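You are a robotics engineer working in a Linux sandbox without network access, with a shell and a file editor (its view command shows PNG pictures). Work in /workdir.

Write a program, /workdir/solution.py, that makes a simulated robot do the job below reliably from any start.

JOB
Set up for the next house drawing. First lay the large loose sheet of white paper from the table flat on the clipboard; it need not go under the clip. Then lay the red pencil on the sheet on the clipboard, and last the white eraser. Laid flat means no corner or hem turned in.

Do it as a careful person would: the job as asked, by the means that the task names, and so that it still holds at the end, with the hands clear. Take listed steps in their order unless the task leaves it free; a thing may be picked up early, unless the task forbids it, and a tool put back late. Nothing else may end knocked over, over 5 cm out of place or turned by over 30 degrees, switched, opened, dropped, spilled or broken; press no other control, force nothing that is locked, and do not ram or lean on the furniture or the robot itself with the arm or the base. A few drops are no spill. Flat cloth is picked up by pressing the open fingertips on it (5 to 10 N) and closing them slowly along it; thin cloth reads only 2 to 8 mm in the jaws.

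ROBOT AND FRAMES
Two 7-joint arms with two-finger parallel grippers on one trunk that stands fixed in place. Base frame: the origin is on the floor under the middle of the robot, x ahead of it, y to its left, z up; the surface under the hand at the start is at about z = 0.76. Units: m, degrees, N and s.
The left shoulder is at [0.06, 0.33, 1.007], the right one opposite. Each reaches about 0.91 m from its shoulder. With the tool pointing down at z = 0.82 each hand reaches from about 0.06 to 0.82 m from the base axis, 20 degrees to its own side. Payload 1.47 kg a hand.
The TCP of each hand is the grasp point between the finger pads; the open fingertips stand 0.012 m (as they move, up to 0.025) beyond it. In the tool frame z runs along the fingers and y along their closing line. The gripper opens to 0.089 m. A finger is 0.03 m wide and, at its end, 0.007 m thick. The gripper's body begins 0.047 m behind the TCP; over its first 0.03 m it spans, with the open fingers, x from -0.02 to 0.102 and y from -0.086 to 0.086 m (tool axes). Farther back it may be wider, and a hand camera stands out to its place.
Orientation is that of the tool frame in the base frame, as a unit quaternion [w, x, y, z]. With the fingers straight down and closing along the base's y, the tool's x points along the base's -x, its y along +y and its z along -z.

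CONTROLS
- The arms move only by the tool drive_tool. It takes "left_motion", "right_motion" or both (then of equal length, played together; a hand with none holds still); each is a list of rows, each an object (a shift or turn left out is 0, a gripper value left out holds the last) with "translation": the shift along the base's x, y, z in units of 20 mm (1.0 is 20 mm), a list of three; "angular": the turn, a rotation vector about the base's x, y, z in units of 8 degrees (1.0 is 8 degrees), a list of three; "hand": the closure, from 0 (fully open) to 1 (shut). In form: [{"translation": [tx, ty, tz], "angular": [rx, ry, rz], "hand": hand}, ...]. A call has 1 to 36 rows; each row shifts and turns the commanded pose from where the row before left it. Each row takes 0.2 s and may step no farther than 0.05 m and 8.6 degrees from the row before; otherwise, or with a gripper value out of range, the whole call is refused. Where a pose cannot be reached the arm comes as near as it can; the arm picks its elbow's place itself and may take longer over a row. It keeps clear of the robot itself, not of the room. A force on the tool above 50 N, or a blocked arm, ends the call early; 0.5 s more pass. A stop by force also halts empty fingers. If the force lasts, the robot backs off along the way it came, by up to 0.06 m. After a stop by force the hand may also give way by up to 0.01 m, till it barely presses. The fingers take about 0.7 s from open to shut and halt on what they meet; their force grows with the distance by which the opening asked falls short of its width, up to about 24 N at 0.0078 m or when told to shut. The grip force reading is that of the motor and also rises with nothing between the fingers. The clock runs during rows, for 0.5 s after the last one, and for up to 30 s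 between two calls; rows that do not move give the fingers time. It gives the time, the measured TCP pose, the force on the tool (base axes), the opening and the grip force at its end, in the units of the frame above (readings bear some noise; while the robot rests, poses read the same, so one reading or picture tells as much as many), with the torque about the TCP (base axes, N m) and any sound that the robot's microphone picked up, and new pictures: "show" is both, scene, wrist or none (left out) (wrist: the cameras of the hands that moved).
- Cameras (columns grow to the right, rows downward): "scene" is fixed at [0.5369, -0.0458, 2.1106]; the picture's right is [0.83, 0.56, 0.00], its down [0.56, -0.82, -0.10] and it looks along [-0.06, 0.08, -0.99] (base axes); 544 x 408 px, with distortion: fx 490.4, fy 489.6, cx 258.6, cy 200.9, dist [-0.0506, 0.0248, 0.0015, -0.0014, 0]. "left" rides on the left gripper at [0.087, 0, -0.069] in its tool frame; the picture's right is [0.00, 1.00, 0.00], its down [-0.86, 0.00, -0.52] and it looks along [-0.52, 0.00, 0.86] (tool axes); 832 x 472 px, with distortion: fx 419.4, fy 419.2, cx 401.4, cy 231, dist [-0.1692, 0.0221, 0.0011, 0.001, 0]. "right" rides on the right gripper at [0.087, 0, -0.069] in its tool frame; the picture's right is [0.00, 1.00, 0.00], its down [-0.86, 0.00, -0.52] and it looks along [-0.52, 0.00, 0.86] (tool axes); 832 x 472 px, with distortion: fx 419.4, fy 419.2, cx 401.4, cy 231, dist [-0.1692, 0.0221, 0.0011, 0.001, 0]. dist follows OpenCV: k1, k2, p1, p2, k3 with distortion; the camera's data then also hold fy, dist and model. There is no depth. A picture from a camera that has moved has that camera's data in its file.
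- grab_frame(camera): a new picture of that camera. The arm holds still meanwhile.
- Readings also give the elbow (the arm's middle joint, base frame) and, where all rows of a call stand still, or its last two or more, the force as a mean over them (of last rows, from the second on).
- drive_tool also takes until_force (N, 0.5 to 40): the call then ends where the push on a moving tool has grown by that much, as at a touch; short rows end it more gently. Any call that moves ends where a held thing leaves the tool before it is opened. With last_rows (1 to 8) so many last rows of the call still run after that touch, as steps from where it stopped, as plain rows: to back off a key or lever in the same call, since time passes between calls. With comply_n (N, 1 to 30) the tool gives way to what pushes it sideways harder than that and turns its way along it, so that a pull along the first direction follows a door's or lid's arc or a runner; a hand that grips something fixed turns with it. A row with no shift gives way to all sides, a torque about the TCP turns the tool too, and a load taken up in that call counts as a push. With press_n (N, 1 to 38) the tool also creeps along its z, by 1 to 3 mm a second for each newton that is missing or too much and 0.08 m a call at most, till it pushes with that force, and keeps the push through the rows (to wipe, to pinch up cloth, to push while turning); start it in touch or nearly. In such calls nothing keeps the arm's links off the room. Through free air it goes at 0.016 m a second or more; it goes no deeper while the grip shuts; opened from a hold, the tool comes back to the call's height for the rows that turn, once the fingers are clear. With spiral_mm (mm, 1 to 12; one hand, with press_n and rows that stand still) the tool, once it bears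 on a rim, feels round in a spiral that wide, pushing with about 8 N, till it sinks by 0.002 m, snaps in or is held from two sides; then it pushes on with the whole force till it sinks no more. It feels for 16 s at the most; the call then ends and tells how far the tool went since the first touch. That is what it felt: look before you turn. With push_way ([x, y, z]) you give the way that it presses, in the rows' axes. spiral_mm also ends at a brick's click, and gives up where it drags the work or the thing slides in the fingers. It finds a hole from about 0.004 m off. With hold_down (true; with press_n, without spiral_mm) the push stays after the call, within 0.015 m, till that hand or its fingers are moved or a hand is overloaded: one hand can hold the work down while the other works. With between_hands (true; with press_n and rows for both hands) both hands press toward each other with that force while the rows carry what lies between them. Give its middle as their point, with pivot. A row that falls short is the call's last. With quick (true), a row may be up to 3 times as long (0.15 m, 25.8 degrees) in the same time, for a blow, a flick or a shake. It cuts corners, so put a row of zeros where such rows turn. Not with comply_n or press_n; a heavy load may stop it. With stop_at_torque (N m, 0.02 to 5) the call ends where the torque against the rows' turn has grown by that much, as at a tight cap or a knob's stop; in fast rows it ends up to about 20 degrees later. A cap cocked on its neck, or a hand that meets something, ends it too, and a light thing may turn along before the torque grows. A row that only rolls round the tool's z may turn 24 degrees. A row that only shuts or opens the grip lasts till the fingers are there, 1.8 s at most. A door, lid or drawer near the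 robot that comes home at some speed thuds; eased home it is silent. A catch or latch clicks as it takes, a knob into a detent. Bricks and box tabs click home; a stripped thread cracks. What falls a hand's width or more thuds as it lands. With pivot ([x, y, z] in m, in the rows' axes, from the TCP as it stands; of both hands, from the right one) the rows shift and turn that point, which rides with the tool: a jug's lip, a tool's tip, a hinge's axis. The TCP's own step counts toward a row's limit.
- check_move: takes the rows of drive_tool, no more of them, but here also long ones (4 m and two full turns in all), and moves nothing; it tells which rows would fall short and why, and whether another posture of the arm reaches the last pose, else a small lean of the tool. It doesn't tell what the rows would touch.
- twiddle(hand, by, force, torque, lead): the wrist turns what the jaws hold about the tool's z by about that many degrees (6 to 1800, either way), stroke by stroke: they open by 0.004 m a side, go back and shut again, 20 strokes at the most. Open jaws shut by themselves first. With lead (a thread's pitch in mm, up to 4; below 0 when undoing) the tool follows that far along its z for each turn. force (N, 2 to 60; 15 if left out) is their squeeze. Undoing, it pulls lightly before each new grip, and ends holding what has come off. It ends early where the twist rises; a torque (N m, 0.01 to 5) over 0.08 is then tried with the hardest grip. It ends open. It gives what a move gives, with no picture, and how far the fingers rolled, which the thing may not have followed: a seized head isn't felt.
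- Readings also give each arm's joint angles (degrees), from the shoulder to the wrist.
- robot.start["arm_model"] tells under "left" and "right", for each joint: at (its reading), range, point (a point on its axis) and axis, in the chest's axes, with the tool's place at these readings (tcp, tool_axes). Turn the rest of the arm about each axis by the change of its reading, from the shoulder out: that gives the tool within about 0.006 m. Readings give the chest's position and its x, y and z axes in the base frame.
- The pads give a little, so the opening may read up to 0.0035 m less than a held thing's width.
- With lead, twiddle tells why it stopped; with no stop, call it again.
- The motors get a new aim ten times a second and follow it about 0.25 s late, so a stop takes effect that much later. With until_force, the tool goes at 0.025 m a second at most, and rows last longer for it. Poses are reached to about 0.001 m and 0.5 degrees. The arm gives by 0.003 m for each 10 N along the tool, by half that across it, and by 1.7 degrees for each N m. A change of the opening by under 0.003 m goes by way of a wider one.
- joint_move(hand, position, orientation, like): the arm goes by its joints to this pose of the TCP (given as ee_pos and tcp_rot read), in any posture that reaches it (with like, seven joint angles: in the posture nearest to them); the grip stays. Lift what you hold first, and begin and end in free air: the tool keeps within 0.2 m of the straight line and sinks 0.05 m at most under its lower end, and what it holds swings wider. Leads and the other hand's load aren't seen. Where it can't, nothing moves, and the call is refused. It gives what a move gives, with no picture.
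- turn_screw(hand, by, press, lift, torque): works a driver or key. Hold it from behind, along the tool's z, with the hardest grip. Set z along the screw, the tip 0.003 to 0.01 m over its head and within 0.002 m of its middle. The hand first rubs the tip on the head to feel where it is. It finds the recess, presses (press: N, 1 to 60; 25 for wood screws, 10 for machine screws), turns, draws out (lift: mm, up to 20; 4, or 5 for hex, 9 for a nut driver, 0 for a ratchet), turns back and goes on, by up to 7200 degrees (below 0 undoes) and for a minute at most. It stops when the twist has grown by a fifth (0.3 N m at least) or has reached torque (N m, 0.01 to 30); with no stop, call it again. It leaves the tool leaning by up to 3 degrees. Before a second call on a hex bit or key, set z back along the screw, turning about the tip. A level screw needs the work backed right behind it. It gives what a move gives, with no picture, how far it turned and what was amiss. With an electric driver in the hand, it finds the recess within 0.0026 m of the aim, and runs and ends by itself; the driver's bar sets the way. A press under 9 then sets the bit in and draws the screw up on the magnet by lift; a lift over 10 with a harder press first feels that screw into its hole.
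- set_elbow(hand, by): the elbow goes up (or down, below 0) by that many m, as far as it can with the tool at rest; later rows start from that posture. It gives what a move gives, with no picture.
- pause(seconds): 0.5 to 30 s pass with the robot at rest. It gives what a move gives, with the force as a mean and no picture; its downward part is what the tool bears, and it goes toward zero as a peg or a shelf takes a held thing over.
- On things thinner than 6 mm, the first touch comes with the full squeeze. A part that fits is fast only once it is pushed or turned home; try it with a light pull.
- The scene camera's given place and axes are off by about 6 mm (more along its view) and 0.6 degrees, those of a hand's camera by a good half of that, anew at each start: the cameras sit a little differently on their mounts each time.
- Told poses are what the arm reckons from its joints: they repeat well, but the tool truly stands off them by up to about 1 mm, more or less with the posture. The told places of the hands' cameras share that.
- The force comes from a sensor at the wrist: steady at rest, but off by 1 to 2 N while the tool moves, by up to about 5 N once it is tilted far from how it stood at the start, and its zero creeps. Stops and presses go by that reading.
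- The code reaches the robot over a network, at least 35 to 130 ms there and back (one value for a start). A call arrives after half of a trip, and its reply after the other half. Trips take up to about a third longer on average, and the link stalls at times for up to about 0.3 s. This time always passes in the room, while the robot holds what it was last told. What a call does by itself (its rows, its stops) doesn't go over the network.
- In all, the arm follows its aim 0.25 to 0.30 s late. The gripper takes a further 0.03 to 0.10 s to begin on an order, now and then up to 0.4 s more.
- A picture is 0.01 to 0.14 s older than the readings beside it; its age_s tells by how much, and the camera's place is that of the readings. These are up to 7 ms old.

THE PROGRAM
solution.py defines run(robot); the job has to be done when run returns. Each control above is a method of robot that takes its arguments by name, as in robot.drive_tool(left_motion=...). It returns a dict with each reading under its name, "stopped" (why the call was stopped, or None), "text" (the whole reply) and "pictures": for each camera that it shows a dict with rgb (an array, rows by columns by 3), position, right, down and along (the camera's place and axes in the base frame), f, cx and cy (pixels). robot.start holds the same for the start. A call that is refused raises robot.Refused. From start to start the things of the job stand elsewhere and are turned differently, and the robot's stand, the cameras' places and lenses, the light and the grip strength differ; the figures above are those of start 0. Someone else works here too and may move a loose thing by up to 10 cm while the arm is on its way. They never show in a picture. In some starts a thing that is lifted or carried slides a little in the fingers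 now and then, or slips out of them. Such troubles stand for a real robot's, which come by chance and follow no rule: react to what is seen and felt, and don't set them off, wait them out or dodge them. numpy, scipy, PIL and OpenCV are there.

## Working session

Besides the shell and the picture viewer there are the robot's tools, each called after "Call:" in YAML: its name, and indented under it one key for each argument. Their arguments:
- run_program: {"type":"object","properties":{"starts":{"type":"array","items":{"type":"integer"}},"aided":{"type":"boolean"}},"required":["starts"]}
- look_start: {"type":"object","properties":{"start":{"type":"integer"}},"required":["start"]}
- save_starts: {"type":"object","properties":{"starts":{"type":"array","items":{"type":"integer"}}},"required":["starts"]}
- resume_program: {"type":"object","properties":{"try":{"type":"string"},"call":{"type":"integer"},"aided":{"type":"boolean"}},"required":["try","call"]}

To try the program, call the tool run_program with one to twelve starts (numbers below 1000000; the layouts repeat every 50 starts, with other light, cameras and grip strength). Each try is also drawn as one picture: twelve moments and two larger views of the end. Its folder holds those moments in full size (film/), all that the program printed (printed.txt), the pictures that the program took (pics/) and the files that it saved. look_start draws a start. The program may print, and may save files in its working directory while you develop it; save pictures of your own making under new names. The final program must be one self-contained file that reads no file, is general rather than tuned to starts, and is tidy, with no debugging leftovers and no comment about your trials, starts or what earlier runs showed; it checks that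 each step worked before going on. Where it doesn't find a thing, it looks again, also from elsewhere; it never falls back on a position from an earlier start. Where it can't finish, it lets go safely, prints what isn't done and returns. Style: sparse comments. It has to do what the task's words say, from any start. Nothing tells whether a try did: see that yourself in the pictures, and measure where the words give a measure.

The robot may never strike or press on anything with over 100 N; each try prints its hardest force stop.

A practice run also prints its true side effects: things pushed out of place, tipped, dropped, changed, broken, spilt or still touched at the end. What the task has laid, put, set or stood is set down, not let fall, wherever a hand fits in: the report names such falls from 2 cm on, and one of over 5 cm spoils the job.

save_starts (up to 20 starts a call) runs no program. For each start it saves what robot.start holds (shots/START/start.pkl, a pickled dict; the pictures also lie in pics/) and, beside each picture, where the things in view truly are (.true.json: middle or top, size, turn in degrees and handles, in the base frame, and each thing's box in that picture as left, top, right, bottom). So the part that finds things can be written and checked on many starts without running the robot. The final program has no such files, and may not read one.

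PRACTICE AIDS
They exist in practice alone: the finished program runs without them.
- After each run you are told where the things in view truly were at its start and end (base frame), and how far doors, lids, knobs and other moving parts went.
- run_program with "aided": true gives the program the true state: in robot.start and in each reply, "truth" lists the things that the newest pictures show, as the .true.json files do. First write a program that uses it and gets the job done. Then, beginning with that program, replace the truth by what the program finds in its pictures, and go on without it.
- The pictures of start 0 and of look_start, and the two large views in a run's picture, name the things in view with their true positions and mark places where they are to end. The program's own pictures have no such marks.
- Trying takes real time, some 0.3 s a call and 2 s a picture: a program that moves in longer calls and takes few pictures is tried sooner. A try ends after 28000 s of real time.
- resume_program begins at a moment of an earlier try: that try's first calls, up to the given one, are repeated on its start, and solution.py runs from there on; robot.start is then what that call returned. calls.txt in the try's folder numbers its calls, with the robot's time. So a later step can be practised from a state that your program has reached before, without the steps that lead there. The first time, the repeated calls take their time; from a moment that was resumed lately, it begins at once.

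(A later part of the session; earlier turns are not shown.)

```bash
cd /workdir && sed -n 760,1070p solution.py
```

```text
            self.watch(sheet.centre)
        off_board = np.clip(0.06 - board.distance(sheet.centre), 0, 0.06)
        slid = (right.press(sheet.centre - [0, off_board], min(0.0, -turn))
                and right.glide(pivot - sheet.centre))
        left.rise(0.15)
        if slid:
            self.seen["sheet"] = sheet = replace(sheet, centre=pivot)
            self.watch(pivot)
            slid = self.sheet_is_at(sheet) or trust
        slid = slid and right.glide(np.zeros(2), turn)
        right.rise(0.15)
        return slid

    def nudge_sheet(self, sheet, goal):
        """Slide the sheet home with the fingertips, set beside whatever lies on it."""
        board = self.seen["clipboard"]
        low, tall = self.known("pencil", "eraser") + [clip_of(board)], self.known("pot")

        def cost(option):
            spot, yaw = option
            tips = Grasp(sheet.world(spot), yaw).fingers
            hand = Grasp(goal.world(spot), yaw).outline
            inside = -max(place.distance(tips.corners()).max() for place in (sheet, board))
            room = min(tips.clearance(low), inside)
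            return (np.linalg.norm(spot) + 1e-4 * abs(yaw - 30) + 20 * max(0.015 - room, 0)
                    + 20 * max(0.025 - min(part.clearance(tall) for part in hand), 0))

        yaws = wrap(sheet.angle + np.array([0, 90]) - 55, 180) + 55
        spot, yaw = min((((along, across), yaw) for along in np.arange(-0.1, 0.11, 0.025)
                         for across in np.arange(-0.06, 0.07, 0.03) for yaw in yaws), key=cost)
        if self.left.press(sheet.world(spot), yaw):
            self.left.glide(goal.world(spot) - sheet.world(spot), goal.angle - sheet.angle)
            self.seen["sheet"] = goal
        self.left.rise(0.15)

    def choose_hold(self, sheet, goal, quarter):
        """Where along that edge to slip under the sheet and to grip it, and where to let it go."""
        half = SHEET_SIZE[1 - quarter % 2] / 2
        offsets = np.linspace(-1, 1, 13) * min(half - 0.035, 0.09)

        def hand_cost(hold, release):
            edges = [edge_of(sheet.toward(release, share), quarter, hold) for share in (0, 0.7, 1)]
            hands = [Shape(edge.world([0.1, 0.025]), edge.angle, (0.22, 0.165)) for edge in edges]
            room = min(hand.clearance(self.known("pot", "lamp")) for hand in hands)
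            return 0.1 * abs(hold) + 0.3 * misfit(release, goal)[0] + max(0.015 - room, 0)

        def finger_cost(entry, hold):
            edge = edge_of(sheet, quarter, (entry + hold) / 2)
            finger = Shape(edge.world([0.02, 0]), edge.angle, (0.06, FINGER_WIDTH + abs(hold - entry)))
            # Bowed close to one of its sides, the paper would dent.
            return (0.02 * abs(hold - entry) + 0.3 * max(abs(entry) + 0.105 - half, 0)
                    + max(0.01 - finger.clearance(self.known("pencil", "eraser")), 0))

        aside = heading(edge_of(goal, quarter, 0).angle + 90)
        releases = [replace(goal, centre=goal.centre + shift * aside) for shift in (0, 0.015, 0.03)]
        plans = [(min(offsets, key=lambda entry: finger_cost(entry, hold)), hold,
                  min(releases, key=lambda release: hand_cost(hold, release))) for hold in offsets]
        return min(plans, key=lambda plan: finger_cost(*plan[:2]) + hand_cost(*plan[1:]))

    def bow_sheet(self, edge):
        """Close the right hand on the sheet until its edge is seen to stand clear of the desk."""
        right, view = self.right, self.left.view()
        flat, start = view.edge_offset(edge), right.gap
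        slope = (view.eye[2] - DESK_Z) / edge.local(view.eye[:2])[0]
        for slack in ARCH_SLACKS:
            right.move(right.position, gap=start - slack, count=3, press_n=4, hold_down=True)
            if slope * (flat - self.left.view().edge_offset(edge)) > ARCH_HEIGHT:
                return True
        return False

    def take_sheet(self, sheet, edge, hold, trust):
        """Bow the sheet with the right hand and take its raised edge with the left."""
        left, right = self.left, self.right
        middle = edge.world([-ARCH_FROM_EDGE, 0])
        self.watch(middle)
        if left.joints[0] > 60:
            left.take_posture(ACROSS_POSTURE, left.position, left.rotation)
        camera_away = edge.angle - 360
        if not (right.press(middle, camera_away) and (self.sheet_is_at(sheet) or trust)):
            return False
        under = (self.bow_sheet(edge)
                 and left.move(*scoop_pose(edge, -0.03, 0.12), gap=SCOOP_GAP)
                 and left.reach(*scoop_pose(edge, -0.016, 0.007), step=0.02)
                 and left.reach(*scoop_pose(edge, -0.004, 0.002), step=0.006)
                 and left.reach(*scoop_pose(edge, ENTRY_DEPTH, 0.002), step=0.004))
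        right.move(right.position, gap=FULL_GAP, count=4, press_n=4, hold_down=True)
        if under:
            left.move(*scoop_pose(hold, SCOOP_DEPTH, 0.003), step=0.008, count=2)
            left.move(*scoop_pose(hold, SCOOP_DEPTH, 0.01, 0), gap=0, count=8)
        right.move(at_height(edge.world([-ARCH_FROM_EDGE - 0.03, 0]), 0.2))
        return under and left.gap > EMPTY_GAP

    def carry_sheet(self, sheet, goal, trust):
        left = self.left
        quarter = left_quarter(sheet)
        entry, hold, goal = self.choose_hold(sheet, goal, quarter)

        def pose(place, height):
            return scoop_pose(edge_of(place, quarter, hold), SCOOP_DEPTH, height, 0)

        held = self.take_sheet(sheet, edge_of(sheet, quarter, entry),
                               edge_of(sheet, quarter, hold), trust)
        place = sheet
        if held:
            self.carried.add("sheet")
            self.park_right()
            distance = max(np.linalg.norm(pose(goal, 0)[0] - pose(sheet, 0)[0]), 0.04)
            # It comes down over the last stretch, so that its tail is never pushed back.
            nearly = sheet.toward(goal, 1 - 0.04 / distance)
            arrived = (left.move(*pose(sheet, DRAG_HEIGHT), step=0.015)
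                       and left.move(*pose(nearly, DRAG_HEIGHT), step=0.02)
                       and left.move(*pose(goal, RELEASE_HEIGHT), step=0.012))
            gone = np.linalg.norm((left.position - pose(sheet, 0)[0])[:2])
            place = goal if arrived else sheet.toward(goal, min(gone / distance, 1))
            if not arrived and left.gap > EMPTY_GAP:
                left.move(*pose(place, RELEASE_HEIGHT), step=0.012)
        self.seen["sheet"] = place
        if left.height < 0.1:
            opening = left.rotation.apply([0, (left.gap - 0.02) / 2, 0])
            left.move(left.position + opening, gap=0.02, count=4)
            away = np.append(0.03 * heading(place.angle + 90 * quarter), 0.004)
            left.move(left.position + away, step=0.008)
        left.rise(0.16)
        self.right.rise(0.2)
        return held

    def lay_sheet(self):
        """Bring the sheet onto the clipboard, or make sure that it still lies there."""
        settled = int("sheet" in self.carried)
        nudges, failures, readied = 0, 0, False
        self.laid.discard("sheet")
        for _ in range(12):
            board, sheet = self.locate("clipboard"), self.locate("sheet")
            if self.sheet_home is None:
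                self.sheet_home = sheet.centre
            goal = sheet_goal(board, sheet)
            shift, turn = misfit(sheet, goal)
            most_shift, most_turn = SHEET_TOLERANCES[min(settled + nudges, 2)]
            if shift < most_shift and turn < most_turn:
                self.laid.add("sheet")
                return
            loaded = settled and sheet.clearance(self.known("pencil", "eraser")) < 0
            if board.distance(sheet.centre) < 0 and turn < 25 and nudges < 4:
                self.nudge_sheet(sheet, goal)
                nudges += 1
            elif loaded:
                break
            elif (turn > 22 or board.clearance([sheet]) < (0.016 if readied else 0.026)
                  or stretch(sheet) > SCOOP_REACH + (0.05 if readied else 0.02)):
                readied = self.ready_sheet(sheet, goal, failures > 1)
                failures = 0 if readied else failures + 1
            else:
                failures = 0 if self.carry_sheet(sheet, goal, failures > 1) else failures + 1
                nudges = 0
        raise Unfinished("the sheet does not lie square on the clipboard")

    # ------------------------------------------------------------ pencil and eraser

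    def choose_grasp(self, name, item):
        """The grasp in reach that keeps the hand clearest of what stands and lies around."""
        tall, lamps = self.known("pot", "lamp"), self.known("lamp")
        low = [shape for shape in self.known("clipboard", "pencil", "eraser")
               if shape is not item and shape.distance(item.centre) > 0]
        options = []
        for (offset, turn), tilt, half in product(HOLDS[name], TILTS, (-180, 0, 180)):
            yaw = wrap(item.angle + turn - 70, 180) + 70 + half
            grasp = Grasp(item.world([offset, 0]), yaw, tilt, item.size[0 if turn else 1])
            lowest = grasp.point + np.sign(tilt) * FINGER_WIDTH / 2 * heading(yaw)
            if -70 < yaw < 215 and np.linalg.norm(lowest - item.centre) < 0.042:
                lacking = [0.02 - part.clearance(tall) for part in grasp.outline]
                lacking += [0.003 - grasp.fingers.clearance(low + tall),
                            0.005 - grasp.wrist.clearance(lamps),
                            0.065 - grasp.wrist.distance(LEFT_SHOULDER) / 2]
                cost = (0.2 * abs(offset) + 1e-4 * (abs(yaw - 70) + turn + 7 * abs(tilt))
                        + 2 * np.maximum(lacking, 0).sum()
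                        + 0.012 * sum(map(grasp.resembles, self.missed)))
                options.append((cost, grasp))
        refused = []
        for _, grasp in sorted(options, key=lambda option: option[0]):
            if not any(map(grasp.resembles, refused)):
                if self.left.can_reach([grasp.pose(height) for height in (0.115, 0.05, -0.005)]):
                    return grasp
                refused.append(grasp)
        raise Unfinished(f"the {name} is out of reach")

    def aim(self, name, trust):
        """Bring the open hand over a thing and look again from there; gives the grasp, or None."""
        for attempt in range(3):
            item = self.seen[name]
            grasp = self.choose_grasp(name, item)
            self.left.reach(*grasp.pose(0.115), gap=FULL_GAP)
            close = self.find(self.left.view(), name)
            if not close:
                return grasp if trust and not attempt else None
            self.seen[name] = close
            if np.all(np.less(misfit(item, close), (0.02, 12))):
                turn = wrap(close.angle - item.angle, 180)
                point = Shape(close.centre, item.angle + turn).world(item.local(grasp.point))
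                return replace(grasp, point=point, yaw=grasp.yaw + turn)
            self.left.rise(0.18)
        return None

    def pick(self, grasp):
        """Close the fingers just over the desk and tell whether they hold the thing."""
        arm = self.left
        floor = grasp.pose(0)[0][2]
        if (arm.move(*grasp.pose(0.095), gap=grasp.gap, count=3) and arm.reach(*grasp.pose(0.06))
                and not arm.touch(arm.position[2] - floor - 0.016, 8)
                and arm.touch(0.026) and arm.position[2] < floor + 0.005):
            on_paper = self.seen["sheet"].distance(grasp.point) < 0.03
            arm.move(arm.position + [0, 0, 0.0023 if on_paper else 0.0013])
            arm.move(arm.position, gap=0, count=2)
            if 0.45 * grasp.width < arm.gap < grasp.width + 0.004:
                return True
            arm.move(arm.position, gap=max(grasp.gap, arm.gap + 0.01), count=3)
        self.missed.append(grasp)
        arm.rise(0.14)
        return False

    def item_spot(self, name):
        """Where on the sheet a thing goes, and the hand's yaw there."""
        sheet = self.seen["sheet"]
        yaw = wrap(sheet.angle - 55, 90) + 55
        others = self.known("eraser" if name == "pencil" else "pencil")
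        side = -1 if name == "pencil" else 1
        spots = Shape(sheet.centre, yaw).world([[0, 0.03 * side], [0, -0.03 * side], [0.05, 0.05],
                                                [-0.05, -0.05], [0.05, -0.05], [-0.05, 0.05]])
        room = [min(Shape(spot, yaw, (0.05, 0.055)).clearance(others), 0.02) for spot in spots]
        return spots[np.argmax(room)], yaw

    def carry_item(self, name, grasp):
        """Carry the held thing low over the desk, round the pot, and set it down."""
        arm, item = self.left, self.seen[name]
        spot, yaw = self.item_spot(name)
        offset = Shape(grasp.point, grasp.yaw).local(item.centre)
        route = [grasp, replace(grasp, point=Shape(spot, yaw).world(-offset), yaw=yaw)]
        for pot in self.known("pot"):
            points, yaws = np.linspace(grasp.point, route[-1].point, 12), np.linspace(grasp.yaw, yaw, 12)
            path = [replace(grasp, point=point, yaw=angle) for point, angle in zip(points, yaws)]
            room = [pot.clearance(step.outline + [Shape(step.point, step.yaw, item.size)])
                    for step in path]
            if min(room) < min(0.025, room[0] - 0.003):
                front = min(pot.centre[0] - POT_RADIUS - 0.14, grasp.point[0])
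                route[1:1] = [replace(grasp, point=np.array([front, grasp.point[1]])),
                              replace(grasp, point=np.array([front, spot[1]]), yaw=yaw)]
        held, level = arm.gap, arm.height + 0.002
        if self.seen["clipboard"].distance(grasp.point) > 0:
            level += BOARD_THICKNESS
        self.carried.add(name)
        for step in route:
            if not arm.move(*step.pose(CARRY_HEIGHT), step=0.025) or arm.gap < held / 2:
                break
        if arm.gap > EMPTY_GAP:
            arm.set_down(level)  # pressing on it would make the sheet creep
        arm.move(arm.position, gap=held + 0.016, count=5)
        self.seen[name] = replace(item, centre=arm.position[:2])
        arm.move(at_height(arm.position, 0.08), step=0.015)
        arm.rise(0.15)

    def lies_on_sheet(self, name):
        self.laid.discard(name)
        if self.seen["sheet"].distance(self.locate(name).corners()).max() < -0.008:
            self.laid.add(name)
        return name in self.laid

    def lay_item(self, name):
        failures = 0
        for _ in range(8):
            if self.lies_on_sheet(name):
                return
            grasp = self.aim(name, failures > 0)
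            failures += 1
            if grasp and self.pick(grasp):
                failures = 0
                self.carry_item(name, grasp)
                self.locate(name)
                self.lay_sheet()
        raise Unfinished(f"the {name} does not lie on the sheet")

    # ------------------------------------------------------------ all of it

    def run(self):
        self.survey()
        self.lay_sheet()
        for _ in range(3):
            self.lay_item("pencil")
            self.lay_item("eraser")
            if self.lies_on_sheet("pencil"):
                return
        raise Unfinished("the pencil does not stay on the sheet")

    def let_go(self):
        for arm in (self.left, self.right):
            if arm.height < 0.1 and arm.gap < 0.03:
                arm.touch(max(arm.height - FINGERTIP, 0) + 0.003)
                arm.move(arm.position, gap=arm.gap + 0.02, count=5)
            arm.rise(0.2)


def run(robot):
    job = Job(robot)
    try:
        job.run()
    except (Unfinished, robot.Refused) as trouble:
        left_over = [name for name in ("sheet", "pencil", "eraser") if name not in job.laid]
        print(f"Not laid: {', '.join(left_over)} ({trouble})")
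        with suppress(robot.Refused):
            job.let_go()
```

```bash
cd /workdir && cat build.sh odd.sh lg.sh; ls *.py; for d in runs/051_* runs/052_*; do echo $d $(wc -l < $d/calls.txt) $(tail -1 $d/calls.txt); done
```

```text
cd /workdir; cat p_head.py p_vision.py p_motion.py > main.py
case $1 in
 truth) cp aided.py solution.py;;
 spy) sed 's/^USE_TRUTH=True/USE_TRUTH=False/' aided.py > solution.py;;
 final) cp main.py solution.py;;
esac
python3 -c "import main"
# usage: odd.sh RUNPREFIX -> grasps, stops, slips, failures only
for d in runs/$1_*; do echo "== $d $(cat $d/printed.txt | head -2 | cut -c1-100)"; python3 - $d <<'P'
import sys,re
out=[];prev=None
for l in open(sys.argv[1]+'/log.txt'):
    l=l.rstrip()
    if '?  grasp' in l: out.append(' '.join(l.split()[2:]))
    elif 'NONE' in l: out.append('none:'+l.split()[1])
    elif 'sheet_is_at False' in l: out.append('AT_FALSE')
    elif 'edge_offset' in l: out.append('e'+l.split()[2])
    elif 'SHORT' in l: out.append('SHORT@'+' '.join(l.split()[:3]))
    elif 'fall short' in l: out.append('refused')
    elif 'joint_move' in l: out.append('JM'+l.split()[0])
    elif 'held thing' in l: out.append('SLIP@'+l.split()[0])
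    elif 'STOP' in l and '/touch' not in l and 'set_down' not in l: out.append('STOP@'+' '.join(l.split()[:3]))
    elif 'nudge_sheet/glide' in l: out.append('NUDGE')
    elif 'set_down' in l: out.append('down'+re.search(r'p\[.*?, .*?, (.*?)\]',l).group(1))
    elif re.search(r'pick l .* g0\.0 ',l): out.append('MISS')
    elif 'thud' in l.lower(): out.append('THUD')
    m=re.search(r'err \[\s*(\S+?)\.\s+(\S+?)\.\] (\S+)',l)
    if m and (max(abs(int(m.group(1))),abs(int(m.group(2))))>7 or abs(float(m.group(3)))>5): out.append('ERR:'+' '.join(l.split()[1:]))
ez=[float(x) for x in re.findall(r' l p.* ez([0-9.]+)',open(sys.argv[1]+'/log.txt').read())]
print('  '+'; '.join(out),'| min ez',min(ez))
P
done
# usage: lg.sh run from to
sed -n "$2,$3p" runs/$1/log.txt | grep -v grab_frame | grep -v 'look/look' | sed 's/lay_sheet\///; s/carry_sheet\/take_sheet/take/; s/press_on_sheet/press/; s/STOP stopped in row/STOP/; s/the force on the tool changed.*/force/; s/scrap paper sheet/sheet/; s/lay_item\///; s/ hand)//' | cut -c1-${4:-135}
aided.py
bowstat.py
cbev.py
cbev2.py
cbev3.py
cbrep.py
cbset.py
ds.py
e2.py
e3.py
e4.py
e5.py
e6.py
ee.py
ev.py
fp.py
h_edge.py
h_lean.py
h_reach.py
h_slip.py
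h_txt.py
kink.py
last.py
lay.py
lib.py
main.py
old_motion.py
p_head.py
p_motion.py
p_vision.py
pp.py
pv.py
sheet.py
show.py
solution.py
st.py
st2.py
t_arch.py
t_at.py
t_cb.py
t_cb2.py
t_er.py
t_grasp.py
t_hold.py
t_p.py
t_pic.py
t_reach.py
tr.py
runs/051_start256 102 102 194.4 s grab_frame
runs/051_start271 120 120 228.0 s grab_frame
runs/051_start272 110 110 209.2 s grab_frame
runs/051_start275 129 129 244.5 s grab_frame
runs/051_start276 134 134 248.9 s grab_frame
runs/051_start277 127 127 225.6 s grab_frame
runs/051_start278 120 120 221.8 s grab_frame
runs/051_start280 124 124 212.9 s grab_frame
runs/051_start282 162 162 277.2 s grab_frame
runs/051_start283 124 124 226.7 s grab_frame
runs/051_start284 142 142 253.1 s grab_frame
runs/051_start286 134 134 240.3 s grab_frame
runs/052_start285 115 115 201.9 s grab_frame
runs/052_start287 130 130 222.9 s grab_frame
runs/052_start288 108 108 185.9 s grab_frame
runs/052_start291 117 117 209.7 s grab_frame
runs/052_start294 127 127 229.3 s grab_frame
runs/052_start45 144 144 256.0 s grab_frame
runs/052_start46 127 127 235.1 s grab_frame
runs/052_start47 166 166 286.6 s grab_frame
runs/052_start48 145 145 259.0 s grab_frame
runs/052_start49 145 145 259.7 s grab_frame
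```

```bash
cd /workdir && sh build.sh spy && cmp main.py v/final_3.py && echo same-source
```

```text
same-source
```

Call:
run_program:
  starts: [45,46,47,48,49,282,284,276,286,287,275,294]
  aided: true

```text
start 45: the program ran to its end; ended at 229 s after 132 calls; force stops 0; side effects: none; picture: runs/053_start45/film.png
truly, at the start (base frame, m): scrap paper sheet middle [0.48, -0.34, 0.76], its own corners [[0.373, -0.487, 0.76], [0.583, -0.49, 0.76], [0.587, -0.193, 0.76], [0.377, -0.19, 0.76]], 100% lying open; clipboard top [0.581, -0.044, 0.763], turned 4.0 degrees; two B pencil middle [0.567, 0.292, 0.764], turned -111.0 degrees; eraser middle [0.286, 0.114, 0.766], turned -120.0 degrees; pencil pot middle [0.662, 0.207, 0.81], turned -90.0 degrees; wire clip middle [0.443, -0.05, 0.765], turned to -0.8 degrees (shut -1.0, open 75.0); clipboard middle [0.557, -0.042, 0.764], turned 4.0 degrees; lamp head middle [0.6, 0.514, 1.061], turned to 0.0 degrees (shut -25.0, open 20.0); lamp switch middle [0.568, 0.507, 0.793], turned to 10.0 degrees (shut -10.0, open 10.0)
truly, at the end (base frame, m): scrap paper sheet middle [0.578, -0.039, 0.764], its own corners [[0.733, -0.134, 0.763], [0.719, 0.075, 0.763], [0.423, 0.056, 0.768], [0.437, -0.153, 0.77]], 100% lying open; clipboard top [0.581, -0.044, 0.763], turned 4.0 degrees; two B pencil middle [0.611, -0.04, 0.767], turned -85.0 degrees; eraser middle [0.551, -0.041, 0.769], turned -85.0 degrees; wire clip middle [0.443, -0.05, 0.765], turned to -0.8 degrees (shut -1.0, open 75.0); clipboard middle [0.557, -0.042, 0.764], turned 4.0 degrees; hard pencil middle [0.555, -0.6, 0.764], turned -8.0 degrees; soft pencil middle [0.55, -0.635, 0.764], turned 3.0 degrees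; pencil pot middle [0.662, 0.207, 0.81], turned -90.0 degrees
truly, parts that move: wire clip turns from -1 (shut) to 75 (open) degrees: -0.8 at the start, -0.8 to -0.8 on the way, -0.8 at the end; lamp head turns from -25 (shut) to 20 (open) degrees: 0 at the start, 0 to 0 on the way, 0 at the end; lamp switch turns from -10 (shut) to 10 (open) degrees: 10 at the start, 10 to 10 on the way, 10 at the end; shavings drawer slides from 0 (shut) to 50 (open) mm: 0 at the start, 0 to 0 on the way, 0 at the end; ink pad lid turns from 0 (shut) to 172 (open) degrees: 172 at the start, 172 to 172 on the way, 172 at the end; tin lid turns from 0 (shut) to 110 (open) degrees: -0 at the start, -0 to -0 on the way, -0 at the end

start 46: the program ran to its end; ended at 286 s after 155 calls; force stops 0; side effects: none; picture: runs/053_start46/film.png
truly, at the start (base frame, m): scrap paper sheet middle [0.423, -0.34, 0.76], its own corners [[0.31, -0.482, 0.76], [0.52, -0.494, 0.76], [0.536, -0.197, 0.76], [0.327, -0.185, 0.76]], 100% lying open; clipboard top [0.387, -0.073, 0.763], turned 174.0 degrees; two B pencil middle [0.403, 0.251, 0.764], turned 159.0 degrees; eraser middle [0.352, 0.112, 0.766], turned 45.0 degrees; pencil pot middle [0.559, 0.207, 0.81], turned -90.0 degrees; wire clip middle [0.524, -0.092, 0.765], turned to -0.8 degrees (shut -1.0, open 75.0); long ruler middle [0.69, -0.09, 0.761], turned 88.0 degrees; clipboard middle [0.41, -0.079, 0.764], turned 174.0 degrees; art brush middle [0.752, -0.12, 0.765], turned -87.0 degrees; tumbler middle [0.837, -0.3, 0.806], turned -90.0 degrees; colour pencil middle [0.652, -0.5, 0.764], turned -2.0 degrees; broad set square middle [0.725, 0.269, 0.761], turned -82.0 degrees; colour pencil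 middle [0.642, -0.535, 0.764], turned 1.0 degrees; paint box middle [0.793, -0.46, 0.766], turned -90.0 degrees; sponge middle [0.852, -0.08, 0.776]; ink pad middle [0.794, 0.09, 0.767], turned -90.0 degrees
truly, at the end (base frame, m): scrap paper sheet middle [0.387, -0.076, 0.764], its own corners [[0.522, -0.198, 0.768], [0.547, 0.011, 0.769], [0.252, 0.046, 0.763], [0.227, -0.162, 0.763]], 100% lying open; clipboard top [0.387, -0.073, 0.763], turned 174.0 degrees; two B pencil middle [0.42, -0.076, 0.767], turned -97.0 degrees; eraser middle [0.357, -0.07, 0.769], turned 83.0 degrees; hard pencil middle [0.452, -0.6, 0.764], turned -8.0 degrees; clipboard middle [0.41, -0.079, 0.764], turned 174.0 degrees; soft pencil middle [0.447, -0.635, 0.764], turned 3.0 degrees; pencil pot middle [0.559, 0.207, 0.81], turned -90.0 degrees; colour pencil middle [0.652, -0.5, 0.764], turned -2.0 degrees; colour pencil middle [0.642, -0.535, 0.764], turned 1.0 degrees
truly, parts that move: wire clip turns from -1 (shut) to 75 (open) degrees: -0.8 at the start, -0.8 to -0.8 on the way, -0.8 at the end; lamp switch turns from -10 (shut) to 10 (open) degrees: 10 at the start, 10 to 10 on the way, 10 at the end; lamp head turns from -25 (shut) to 20 (open) degrees: 0 at the start, 0 to 0 on the way, 0 at the end; shavings drawer slides from 0 (shut) to 50 (open) mm: 0 at the start, 0 to 0 on the way, 0 at the end

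start 47: the program ran to its end; ended at 231 s after 126 calls; force stops 0; side effects: none; picture: runs/053_start47/film.png
truly, at the start (base frame, m): scrap paper sheet middle [0.475, -0.239, 0.76], its own corners [[0.364, -0.383, 0.76], [0.574, -0.392, 0.76], [0.586, -0.095, 0.76], [0.377, -0.086, 0.76]], 100% lying open; clipboard top [0.491, 0.074, 0.763], turned -142.0 degrees; two B pencil middle [0.518, 0.344, 0.764], turned -1.0 degrees; eraser middle [0.275, 0.458, 0.766], turned -178.0 degrees; clipboard middle [0.512, 0.086, 0.764], turned -142.0 degrees; wire clip middle [0.603, 0.156, 0.765], turned to -0.8 degrees (shut -1.0, open 75.0); lamp head middle [0.6, 0.614, 1.061], turned to 0.0 degrees (shut -25.0, open 20.0); long ruler middle [0.838, 0.059, 0.761], turned 88.0 degrees; pencil pot middle [0.707, 0.356, 0.81], turned -90.0 degrees; lamp switch middle [0.568, 0.607, 0.793], turned to 10.0 degrees (shut -10.0, open 10.0); art brush middle [0.9, 0.029, 0.765], turned -87.0 degrees; drawing lamp middle [0.6, 0.635, 0.922], turned -90.0 degrees
truly, at the end (base frame, m): scrap paper sheet middle [0.494, 0.073, 0.764], its own corners [[0.313, 0.067, 0.763], [0.439, -0.101, 0.763], [0.676, 0.079, 0.766], [0.549, 0.246, 0.771]], 100% lying open; clipboard top [0.491, 0.074, 0.763], turned -142.0 degrees; two B pencil middle [0.516, 0.049, 0.767], turned 37.0 degrees; eraser middle [0.479, 0.096, 0.769], turned -143.0 degrees; clipboard middle [0.512, 0.086, 0.764], turned -142.0 degrees; hard pencil middle [0.599, -0.463, 0.764], turned 2.0 degrees; soft pencil middle [0.595, -0.486, 0.764], turned 3.0 degrees
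truly, parts that move: wire clip turns from -1 (shut) to 75 (open) degrees: -0.8 at the start, -0.8 to -0.8 on the way, -0.8 at the end; lamp head turns from -25 (shut) to 20 (open) degrees: 0 at the start, 0 to 0 on the way, 0 at the end; lamp switch turns from -10 (shut) to 10 (open) degrees: 10 at the start, 10 to 10 on the way, 10 at the end; shavings drawer slides from 0 (shut) to 50 (open) mm: 0 at the start, 0 to 0 on the way, 0 at the end; pencil drawer slides from 0 (shut) to 320 (open) mm: 0 at the start, 0 to 0 on the way, 0 at the end; instrument drawer slides from 0 (shut) to 320 (open) mm: 0 at the start, 0 to 0 on the way, 0 at the end

start 48: the program ran to its end; ended at 221 s after 126 calls; force stops 0; side effects: none; picture: runs/053_start48/film.png
truly, at the start (base frame, m): scrap paper sheet middle [0.432, -0.29, 0.76], its own corners [[0.327, -0.438, 0.76], [0.537, -0.438, 0.76], [0.537, -0.141, 0.76], [0.327, -0.141, 0.76]], 100% lying open; clipboard top [0.521, -0.026, 0.763], turned -175.0 degrees; two B pencil middle [0.349, 0.304, 0.764], turned -51.0 degrees; eraser middle [0.364, 0.145, 0.766], turned -115.0 degrees; clipboard middle [0.545, -0.028, 0.764], turned -175.0 degrees; pencil pot middle [0.623, 0.257, 0.81], turned -90.0 degrees; wire clip middle [0.659, -0.019, 0.765], turned to -0.8 degrees (shut -1.0, open 75.0); lamp head middle [0.55, 0.564, 1.061], turned to 0.0 degrees (shut -25.0, open 20.0); long ruler middle [0.754, -0.04, 0.761], turned 88.0 degrees
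truly, at the end (base frame, m): scrap paper sheet middle [0.522, -0.03, 0.764], its own corners [[0.679, -0.121, 0.768], [0.661, 0.088, 0.769], [0.365, 0.062, 0.764], [0.383, -0.147, 0.763]], 100% lying open; clipboard top [0.521, -0.027, 0.763], turned -175.0 degrees; two B pencil middle [0.557, -0.025, 0.767], turned -85.0 degrees; eraser middle [0.496, -0.03, 0.769], turned -85.0 degrees; clipboard middle [0.545, -0.028, 0.764], turned -175.0 degrees; hard pencil middle [0.516, -0.55, 0.764], turned -8.0 degrees; soft pencil middle [0.511, -0.585, 0.764], turned 3.0 degrees; pencil pot middle [0.623, 0.257, 0.81], turned -90.0 degrees
truly, parts that move: wire clip turns from -1 (shut) to 75 (open) degrees: -0.8 at the start, -0.8 to -0.8 on the way, -0.8 at the end; lamp head turns from -25 (shut) to 20 (open) degrees: 0 at the start, 0 to 0 on the way, 0 at the end; ink pad lid turns from 0 (shut) to 172 (open) degrees: 172 at the start, 172 to 172 on the way, 172 at the end; shavings drawer slides from 0 (shut) to 50 (open) mm: 0 at the start, 0 to 0 on the way, 0 at the end; lamp switch turns from -10 (shut) to 10 (open) degrees: 10 at the start, 10 to 10 on the way, 10 at the end

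start 49: the program ran to its end; ended at 246 s after 138 calls; force stops 0; side effects: none; picture: runs/053_start49/film.png
truly, at the start (base frame, m): scrap paper sheet middle [0.43, -0.29, 0.76], its own corners [[0.323, -0.437, 0.76], [0.533, -0.44, 0.76], [0.537, -0.143, 0.76], [0.327, -0.14, 0.76]], 100% lying open; clipboard top [0.399, 0.012, 0.763], turned -90.0 degrees; two B pencil middle [0.327, 0.289, 0.764], turned -76.0 degrees; eraser middle [0.223, 0.216, 0.766], turned -34.0 degrees; pencil pot middle [0.53, 0.257, 0.81], turned -90.0 degrees; wire clip middle [0.404, 0.15, 0.765], turned to -0.8 degrees (shut -1.0, open 75.0); clipboard middle [0.403, 0.035, 0.764], turned -90.0 degrees; lamp head middle [0.55, 0.564, 1.061], turned to 0.0 degrees (shut -25.0, open 20.0); broad set square middle [0.696, 0.319, 0.761], turned -82.0 degrees; lamp switch middle [0.518, 0.557, 0.793], turned to 10.0 degrees (shut -10.0, open 10.0); long ruler middle [0.661, -0.04, 0.761], turned 88.0 degrees
truly, at the end (base frame, m): scrap paper sheet middle [0.399, 0.011, 0.764], its own corners [[0.294, -0.138, 0.763], [0.504, -0.137, 0.763], [0.503, 0.16, 0.769], [0.293, 0.159, 0.768]], 100% lying open; clipboard top [0.399, 0.012, 0.763], turned -90.0 degrees; two B pencil middle [0.427, 0.008, 0.767], turned -89.0 degrees; eraser middle [0.367, 0.008, 0.769], turned 91.0 degrees; clipboard middle [0.403, 0.035, 0.764], turned -90.0 degrees; hard pencil middle [0.423, -0.55, 0.764], turned -8.0 degrees; soft pencil middle [0.418, -0.585, 0.764], turned 3.0 degrees; colour pencil middle [0.623, -0.45, 0.764], turned -2.0 degrees; colour pencil middle [0.613, -0.485, 0.764], turned 1.0 degrees; pencil pot middle [0.53, 0.257, 0.81], turned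 -90.0 degrees; long ruler middle [0.661, -0.04, 0.761], turned 88.0 degrees
truly, parts that move: wire clip turns from -1 (shut) to 75 (open) degrees: -0.8 at the start, -0.8 to -0.8 on the way, -0.8 at the end; lamp head turns from -25 (shut) to 20 (open) degrees: 0 at the start, 0 to 0 on the way, 0 at the end; lamp switch turns from -10 (shut) to 10 (open) degrees: 10 at the start, 10 to 10 on the way, 10 at the end; ink pad lid turns from 0 (shut) to 172 (open) degrees: 172 at the start, 172 to 172 on the way, 172 at the end; paint box lid turns from 0 (shut) to 172 (open) degrees: 172 at the start, 172 to 172 on the way, 172 at the end

start 282: the program ran to its end; ended at 239 s after 139 calls; force stops 0; side effects: none; picture: runs/053_start282/film.png
truly, at the start (base frame, m): scrap paper sheet middle [0.43, -0.34, 0.76], its own corners [[0.323, -0.487, 0.76], [0.533, -0.49, 0.76], [0.537, -0.193, 0.76], [0.327, -0.19, 0.76]], 100% lying open; clipboard top [0.486, -0.058, 0.763], turned -91.0 degrees; two B pencil middle [0.368, 0.328, 0.764], turned -1.0 degrees; eraser middle [0.235, 0.228, 0.766], turned 33.0 degrees; wire clip middle [0.493, 0.079, 0.765], turned to -0.8 degrees (shut -1.0, open 75.0); pencil pot middle [0.616, 0.207, 0.81], turned -90.0 degrees; clipboard middle [0.49, -0.035, 0.764], turned -91.0 degrees; lamp switch middle [0.518, 0.507, 0.793], turned to 10.0 degrees (shut -10.0, open 10.0); drawing lamp middle [0.55, 0.535, 0.922], turned -90.0 degrees
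truly, at the end (base frame, m): scrap paper sheet middle [0.484, -0.061, 0.764], its own corners [[0.377, -0.209, 0.763], [0.587, -0.211, 0.763], [0.59, 0.086, 0.769], [0.38, 0.088, 0.768]], 100% lying open; clipboard top [0.486, -0.058, 0.763], turned -91.0 degrees; two B pencil middle [0.507, -0.059, 0.767], turned 89.0 degrees; eraser middle [0.447, -0.062, 0.769], turned 89.0 degrees; clipboard middle [0.49, -0.035, 0.764], turned -91.0 degrees; wire clip middle [0.493, 0.079, 0.765], turned to -0.8 degrees (shut -1.0, open 75.0); hard pencil middle [0.509, -0.6, 0.764], turned -8.0 degrees; pencil pot middle [0.616, 0.207, 0.81], turned -90.0 degrees; soft pencil middle [0.504, -0.635, 0.764], turned 3.0 degrees
truly, parts that move: wire clip turns from -1 (shut) to 75 (open) degrees: -0.8 at the start, -0.8 to -0.8 on the way, -0.8 at the end; lamp switch turns from -10 (shut) to 10 (open) degrees: 10 at the start, 10 to 10 on the way, 10 at the end; lamp head turns from -25 (shut) to 20 (open) degrees: 0 at the start, 0 to 0 on the way, 0 at the end; ink pad lid turns from 0 (shut) to 172 (open) degrees: 172 at the start, 172 to 172 on the way, 172 at the end; shavings drawer slides from 0 (shut) to 50 (open) mm: 0 at the start, 0 to 0 on the way, 0 at the end

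start 284: the program ran to its end; ended at 207 s after 117 calls; force stops 0; side effects: none; picture: runs/053_start284/film.png
truly, at the start (base frame, m): scrap paper sheet middle [0.43, -0.239, 0.76], its own corners [[0.323, -0.387, 0.76], [0.533, -0.389, 0.76], [0.536, -0.092, 0.76], [0.326, -0.09, 0.76]], 100% lying open; clipboard top [0.354, 0.038, 0.763], turned -92.0 degrees; two B pencil middle [0.395, 0.403, 0.764], turned -116.0 degrees; eraser middle [0.202, 0.106, 0.766], turned 69.0 degrees; pencil pot middle [0.562, 0.307, 0.81], turned -90.0 degrees; lamp head middle [0.55, 0.614, 1.061], turned to 0.0 degrees (shut -25.0, open 20.0); lamp switch middle [0.518, 0.607, 0.793], turned to 10.0 degrees (shut -10.0, open 10.0); broad set square middle [0.728, 0.369, 0.761], turned -82.0 degrees; wire clip middle [0.365, 0.175, 0.765], turned to -0.8 degrees (shut -1.0, open 75.0); clipboard middle [0.359, 0.061, 0.764], turned -92.0 degrees; drawing lamp middle [0.55, 0.635, 0.922], turned -90.0 degrees; ink pad middle [0.797, 0.19, 0.767], turned -90.0 degrees; tin lid middle [0.862, 0.4, 0.784], turned to -0.0 degrees (shut 0.0, open 110.0); long ruler middle [0.693, 0.01, 0.761], turned 88.0 degrees; hinged tin middle [0.865, 0.4, 0.771], turned -90.0 degrees; notebook middle [0.785, 0.605, 0.766], turned -86.0 degrees
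truly, at the end (base frame, m): scrap paper sheet middle [0.356, 0.039, 0.764], its own corners [[0.245, -0.104, 0.763], [0.454, -0.114, 0.763], [0.468, 0.182, 0.769], [0.259, 0.192, 0.769]], 100% lying open; clipboard top [0.355, 0.038, 0.763], turned -92.0 degrees; two B pencil middle [0.389, 0.03, 0.767], turned -93.0 degrees; eraser middle [0.327, 0.037, 0.769], turned 88.0 degrees; clipboard middle [0.359, 0.061, 0.764], turned -92.0 degrees; hard pencil middle [0.455, -0.5, 0.764], turned -8.0 degrees; soft pencil middle [0.45, -0.535, 0.764], turned 3.0 degrees; colour pencil middle [0.655, -0.4, 0.764], turned -2.0 degrees; colour pencil middle [0.645, -0.435, 0.764], turned 1.0 degrees
truly, parts that move: lamp head turns from -25 (shut) to 20 (open) degrees: 0 at the start, 0 to 0 on the way, 0 at the end; lamp switch turns from -10 (shut) to 10 (open) degrees: 10 at the start, 10 to 10 on the way, 10 at the end; wire clip turns from -1 (shut) to 75 (open) degrees: -0.8 at the start, -0.8 to -0.8 on the way, -0.8 at the end; tin lid turns from 0 (shut) to 110 (open) degrees: -0 at the start, -0 to -0 on the way, -0 at the end; shavings drawer slides from 0 (shut) to 50 (open) mm: 0 at the start, 0 to 0 on the way, 0 at the end; paint box lid turns from 0 (shut) to 172 (open) degrees: 172 at the start, 172 to 172 on the way, 172 at the end

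start 276: the program ran to its end; ended at 233 s after 129 calls; force stops 0; side effects: none; picture: runs/053_start276/film.png
truly, at the start (base frame, m): scrap paper sheet middle [0.433, -0.288, 0.76], its own corners [[0.33, -0.439, 0.76], [0.54, -0.435, 0.76], [0.536, -0.138, 0.76], [0.326, -0.142, 0.76]], 100% lying open; clipboard top [0.538, 0.038, 0.763], turned 82.0 degrees; two B pencil middle [0.273, 0.348, 0.764], turned -69.0 degrees; eraser middle [0.347, 0.207, 0.766], turned 131.0 degrees; wire clip middle [0.514, -0.097, 0.766], turned to -0.8 degrees (shut -1.0, open 75.0); clipboard middle [0.531, 0.016, 0.764], turned 82.0 degrees; lamp head middle [0.55, 0.564, 1.061], turned to 0.0 degrees (shut -25.0, open 20.0); pencil pot middle [0.657, 0.289, 0.81], turned -90.0 degrees; lamp switch middle [0.518, 0.557, 0.793], turned to 10.0 degrees (shut -10.0, open 10.0)
truly, at the end (base frame, m): scrap paper sheet middle [0.532, 0.036, 0.764], its own corners [[0.405, -0.094, 0.768], [0.612, -0.126, 0.77], [0.658, 0.167, 0.763], [0.451, 0.199, 0.763]], 100% lying open; clipboard top [0.538, 0.038, 0.763], turned 82.0 degrees; two B pencil middle [0.558, 0.037, 0.767], turned -98.0 degrees; eraser middle [0.498, 0.042, 0.769], turned 81.0 degrees; clipboard middle [0.531, 0.016, 0.764], turned 82.0 degrees; wire clip middle [0.514, -0.097, 0.765], turned to -0.8 degrees (shut -1.0, open 75.0); hard pencil middle [0.55, -0.518, 0.764], turned -8.0 degrees; soft pencil middle [0.545, -0.553, 0.764], turned 3.0 degrees; pencil pot middle [0.657, 0.289, 0.81], turned -90.0 degrees
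truly, parts that move: wire clip turns from -1 (shut) to 75 (open) degrees: -0.8 at the start, -0.8 to -0.8 on the way, -0.8 at the end; lamp head turns from -25 (shut) to 20 (open) degrees: 0 at the start, 0 to 0 on the way, 0 at the end; lamp switch turns from -10 (shut) to 10 (open) degrees: 10 at the start, 10 to 10 on the way, 10 at the end; shavings drawer slides from 0 (shut) to 50 (open) mm: 0 at the start, 0 to 0 on the way, 0 at the end; ink pad lid turns from 0 (shut) to 172 (open) degrees: 172 at the start, 172 to 172 on the way, 172 at the end

start 286: the program ran to its end; ended at 189 s after 108 calls; force stops 0; side effects: none; picture: runs/053_start286/film.png
truly, at the start (base frame, m): scrap paper sheet middle [0.43, -0.24, 0.76], its own corners [[0.323, -0.387, 0.76], [0.533, -0.39, 0.76], [0.537, -0.093, 0.76], [0.327, -0.09, 0.76]], 100% lying open; clipboard top [0.468, 0.074, 0.763], turned -179.0 degrees; two B pencil middle [0.287, 0.324, 0.764], turned 98.0 degrees; eraser middle [0.323, 0.448, 0.766], turned -130.0 degrees; clipboard middle [0.491, 0.071, 0.764], turned -179.0 degrees; wire clip middle [0.606, 0.072, 0.765], turned to -0.8 degrees (shut -1.0, open 75.0); lamp head middle [0.55, 0.614, 1.061], turned to 0.0 degrees (shut -25.0, open 20.0); pencil pot middle [0.657, 0.358, 0.81], turned -90.0 degrees
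truly, at the end (base frame, m): scrap paper sheet middle [0.475, 0.068, 0.764], its own corners [[0.326, 0.172, 0.763], [0.327, -0.038, 0.763], [0.624, -0.035, 0.768], [0.622, 0.174, 0.77]], 100% lying open; clipboard top [0.468, 0.074, 0.763], turned -179.0 degrees; two B pencil middle [0.506, 0.066, 0.767], turned 90.0 degrees; eraser middle [0.446, 0.067, 0.769], turned -90.0 degrees; clipboard middle [0.491, 0.071, 0.764], turned -179.0 degrees; hard pencil middle [0.55, -0.449, 0.764], turned -8.0 degrees; soft pencil middle [0.545, -0.484, 0.764], turned 3.0 degrees
truly, parts that move: wire clip turns from -1 (shut) to 75 (open) degrees: -0.8 at the start, -0.8 to -0.8 on the way, -0.8 at the end; lamp head turns from -25 (shut) to 20 (open) degrees: 0 at the start, 0 to 0 on the way, 0 at the end; shavings drawer slides from 0 (shut) to 50 (open) mm: 0 at the start, 0 to 0 on the way, 0 at the end; lamp switch turns from -10 (shut) to 10 (open) degrees: 10 at the start, 10 to 10 on the way, 10 at the end

start 287: the program ran to its end; ended at 305 s after 167 calls; force stops 0; side effects: none; picture: runs/053_start287/film.png
truly, at the start (base frame, m): scrap paper sheet middle [0.43, -0.24, 0.76], its own corners [[0.323, -0.387, 0.76], [0.533, -0.39, 0.76], [0.537, -0.093, 0.76], [0.327, -0.09, 0.76]], 100% lying open; clipboard top [0.484, 0.062, 0.763], turned -90.0 degrees; two B pencil middle [0.287, 0.44, 0.764], turned 50.0 degrees; eraser middle [0.34, 0.014, 0.766], turned -60.0 degrees; wire clip middle [0.489, 0.2, 0.765], turned to -0.8 degrees (shut -1.0, open 75.0); pencil pot middle [0.615, 0.307, 0.81], turned -90.0 degrees; clipboard middle [0.488, 0.085, 0.764], turned -90.0 degrees; lamp head middle [0.55, 0.614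, 1.061], turned to 0.0 degrees (shut -25.0, open 20.0)
truly, at the end (base frame, m): scrap paper sheet middle [0.489, 0.068, 0.764], its own corners [[0.384, -0.08, 0.763], [0.594, -0.081, 0.763], [0.595, 0.216, 0.767], [0.385, 0.217, 0.767]], 100% lying open; clipboard top [0.484, 0.062, 0.763], turned -90.0 degrees; two B pencil middle [0.518, 0.074, 0.767], turned 89.0 degrees; eraser middle [0.459, 0.072, 0.769], turned -90.0 degrees; clipboard middle [0.488, 0.085, 0.764], turned -90.0 degrees; hard pencil middle [0.508, -0.5, 0.764], turned -8.0 degrees; soft pencil middle [0.503, -0.535, 0.764], turned 3.0 degrees; pencil pot middle [0.615, 0.307, 0.81], turned -90.0 degrees; colour pencil middle [0.708, -0.4, 0.764], turned -2.0 degrees; colour pencil middle [0.698, -0.435, 0.764], turned 1.0 degrees
truly, parts that move: wire clip turns from -1 (shut) to 75 (open) degrees: -0.8 at the start, -0.8 to -0.8 on the way, -0.8 at the end; lamp head turns from -25 (shut) to 20 (open) degrees: 0 at the start, 0 to 0 on the way, 0 at the end; shavings drawer slides from 0 (shut) to 50 (open) mm: 0 at the start, 0 to 0 on the way, 0 at the end; lamp switch turns from -10 (shut) to 10 (open) degrees: 10 at the start, 10 to 10 on the way, 10 at the end; ink pad lid turns from 0 (shut) to 172 (open) degrees: 172 at the start, 172 to 172 on the way, 172 at the end

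start 275: the program ran to its end; ended at 274 s after 160 calls; force stops 0; side effects: none; picture: runs/053_start275/film.png
truly, at the start (base frame, m): scrap paper sheet middle [0.43, -0.289, 0.76], its own corners [[0.323, -0.436, 0.76], [0.533, -0.439, 0.76], [0.538, -0.142, 0.76], [0.328, -0.139, 0.76]], 100% lying open; clipboard top [0.543, 0.037, 0.763], turned 97.0 degrees; two B pencil middle [0.474, 0.273, 0.764], turned 42.0 degrees; eraser middle [0.365, 0.003, 0.766], turned -8.0 degrees; pencil pot middle [0.657, 0.283, 0.81], turned -90.0 degrees; clipboard middle [0.542, 0.013, 0.764], turned 97.0 degrees; wire clip middle [0.555, -0.101, 0.766], turned to -0.8 degrees (shut -1.0, open 75.0); lamp switch middle [0.518, 0.557, 0.793], turned to 10.0 degrees (shut -10.0, open 10.0); drawing lamp middle [0.55, 0.585, 0.922], turned -90.0 degrees; broad set square middle [0.823, 0.345, 0.761], turned -82.0 degrees
truly, at the end (base frame, m): scrap paper sheet middle [0.536, 0.037, 0.764], its own corners [[0.446, -0.12, 0.767], [0.655, -0.1, 0.77], [0.627, 0.195, 0.763], [0.418, 0.175, 0.763]], 100% lying open; clipboard top [0.543, 0.036, 0.763], turned 97.0 degrees; two B pencil middle [0.563, 0.045, 0.767], turned 95.0 degrees; eraser middle [0.502, 0.036, 0.769], turned 95.0 degrees; clipboard middle [0.542, 0.013, 0.764], turned 97.0 degrees; hard pencil middle [0.55, -0.524, 0.764], turned -8.0 degrees; wire clip middle [0.555, -0.101, 0.765], turned to -0.8 degrees (shut -1.0, open 75.0); soft pencil middle [0.545, -0.559, 0.764], turned 3.0 degrees; pencil pot middle [0.657, 0.283, 0.81], turned -90.0 degrees
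truly, parts that move: wire clip turns from -1 (shut) to 75 (open) degrees: -0.8 at the start, -0.8 to -0.8 on the way, -0.8 at the end; lamp switch turns from -10 (shut) to 10 (open) degrees: 10 at the start, 10 to 10 on the way, 10 at the end; lamp head turns from -25 (shut) to 20 (open) degrees: 0 at the start, 0 to 0 on the way, 0 at the end; ink pad lid turns from 0 (shut) to 172 (open) degrees: 172 at the start, 172 to 172 on the way, 172 at the end; shavings drawer slides from 0 (shut) to 50 (open) mm: 0 at the start, 0 to 0 on the way, 0 at the end; tin lid turns from 0 (shut) to 110 (open) degrees: -0 at the start, -0 to -0 on the way, -0 at the end

start 294: the program ran to its end; ended at 221 s after 119 calls; force stops 0; side effects: none; picture: runs/053_start294/film.png
truly, at the start (base frame, m): scrap paper sheet middle [0.43, -0.29, 0.76], its own corners [[0.323, -0.437, 0.76], [0.533, -0.44, 0.76], [0.537, -0.143, 0.76], [0.327, -0.14, 0.76]], 100% lying open; clipboard top [0.372, 0.025, 0.763], turned 3.0 degrees; two B pencil middle [0.361, 0.44, 0.764], turned -174.0 degrees; eraser middle [0.245, 0.217, 0.766], turned 121.0 degrees; lamp head middle [0.55, 0.564, 1.061], turned to 0.0 degrees (shut -25.0, open 20.0); clipboard middle [0.349, 0.028, 0.764], turned 3.0 degrees; lamp switch middle [0.518, 0.557, 0.793], turned to 10.0 degrees (shut -10.0, open 10.0); pencil pot middle [0.657, 0.297, 0.81], turned -90.0 degrees; wire clip middle [0.234, 0.023, 0.765], turned to -0.8 degrees (shut -1.0, open 75.0); drawing lamp middle [0.55, 0.585, 0.922], turned -90.0 degrees; broad set square middle [0.823, 0.359, 0.761], turned -82.0 degrees
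truly, at the end (base frame, m): scrap paper sheet middle [0.371, 0.032, 0.764], its own corners [[0.219, 0.131, 0.768], [0.227, -0.079, 0.77], [0.523, -0.067, 0.763], [0.515, 0.143, 0.763]], 100% lying open; clipboard top [0.372, 0.025, 0.763], turned 3.0 degrees; two B pencil middle [0.402, 0.037, 0.767], turned -88.0 degrees; eraser middle [0.342, 0.032, 0.769], turned 92.0 degrees; clipboard middle [0.349, 0.028, 0.764], turned 3.0 degrees; hard pencil middle [0.55, -0.51, 0.764], turned -8.0 degrees; soft pencil middle [0.545, -0.545, 0.764], turned 3.0 degrees
truly, parts that move: lamp head turns from -25 (shut) to 20 (open) degrees: 0 at the start, 0 to 0 on the way, 0 at the end; lamp switch turns from -10 (shut) to 10 (open) degrees: 10 at the start, 10 to 10 on the way, 10 at the end; wire clip turns from -1 (shut) to 75 (open) degrees: -0.8 at the start, -0.8 to -0.8 on the way, -0.8 at the end
```

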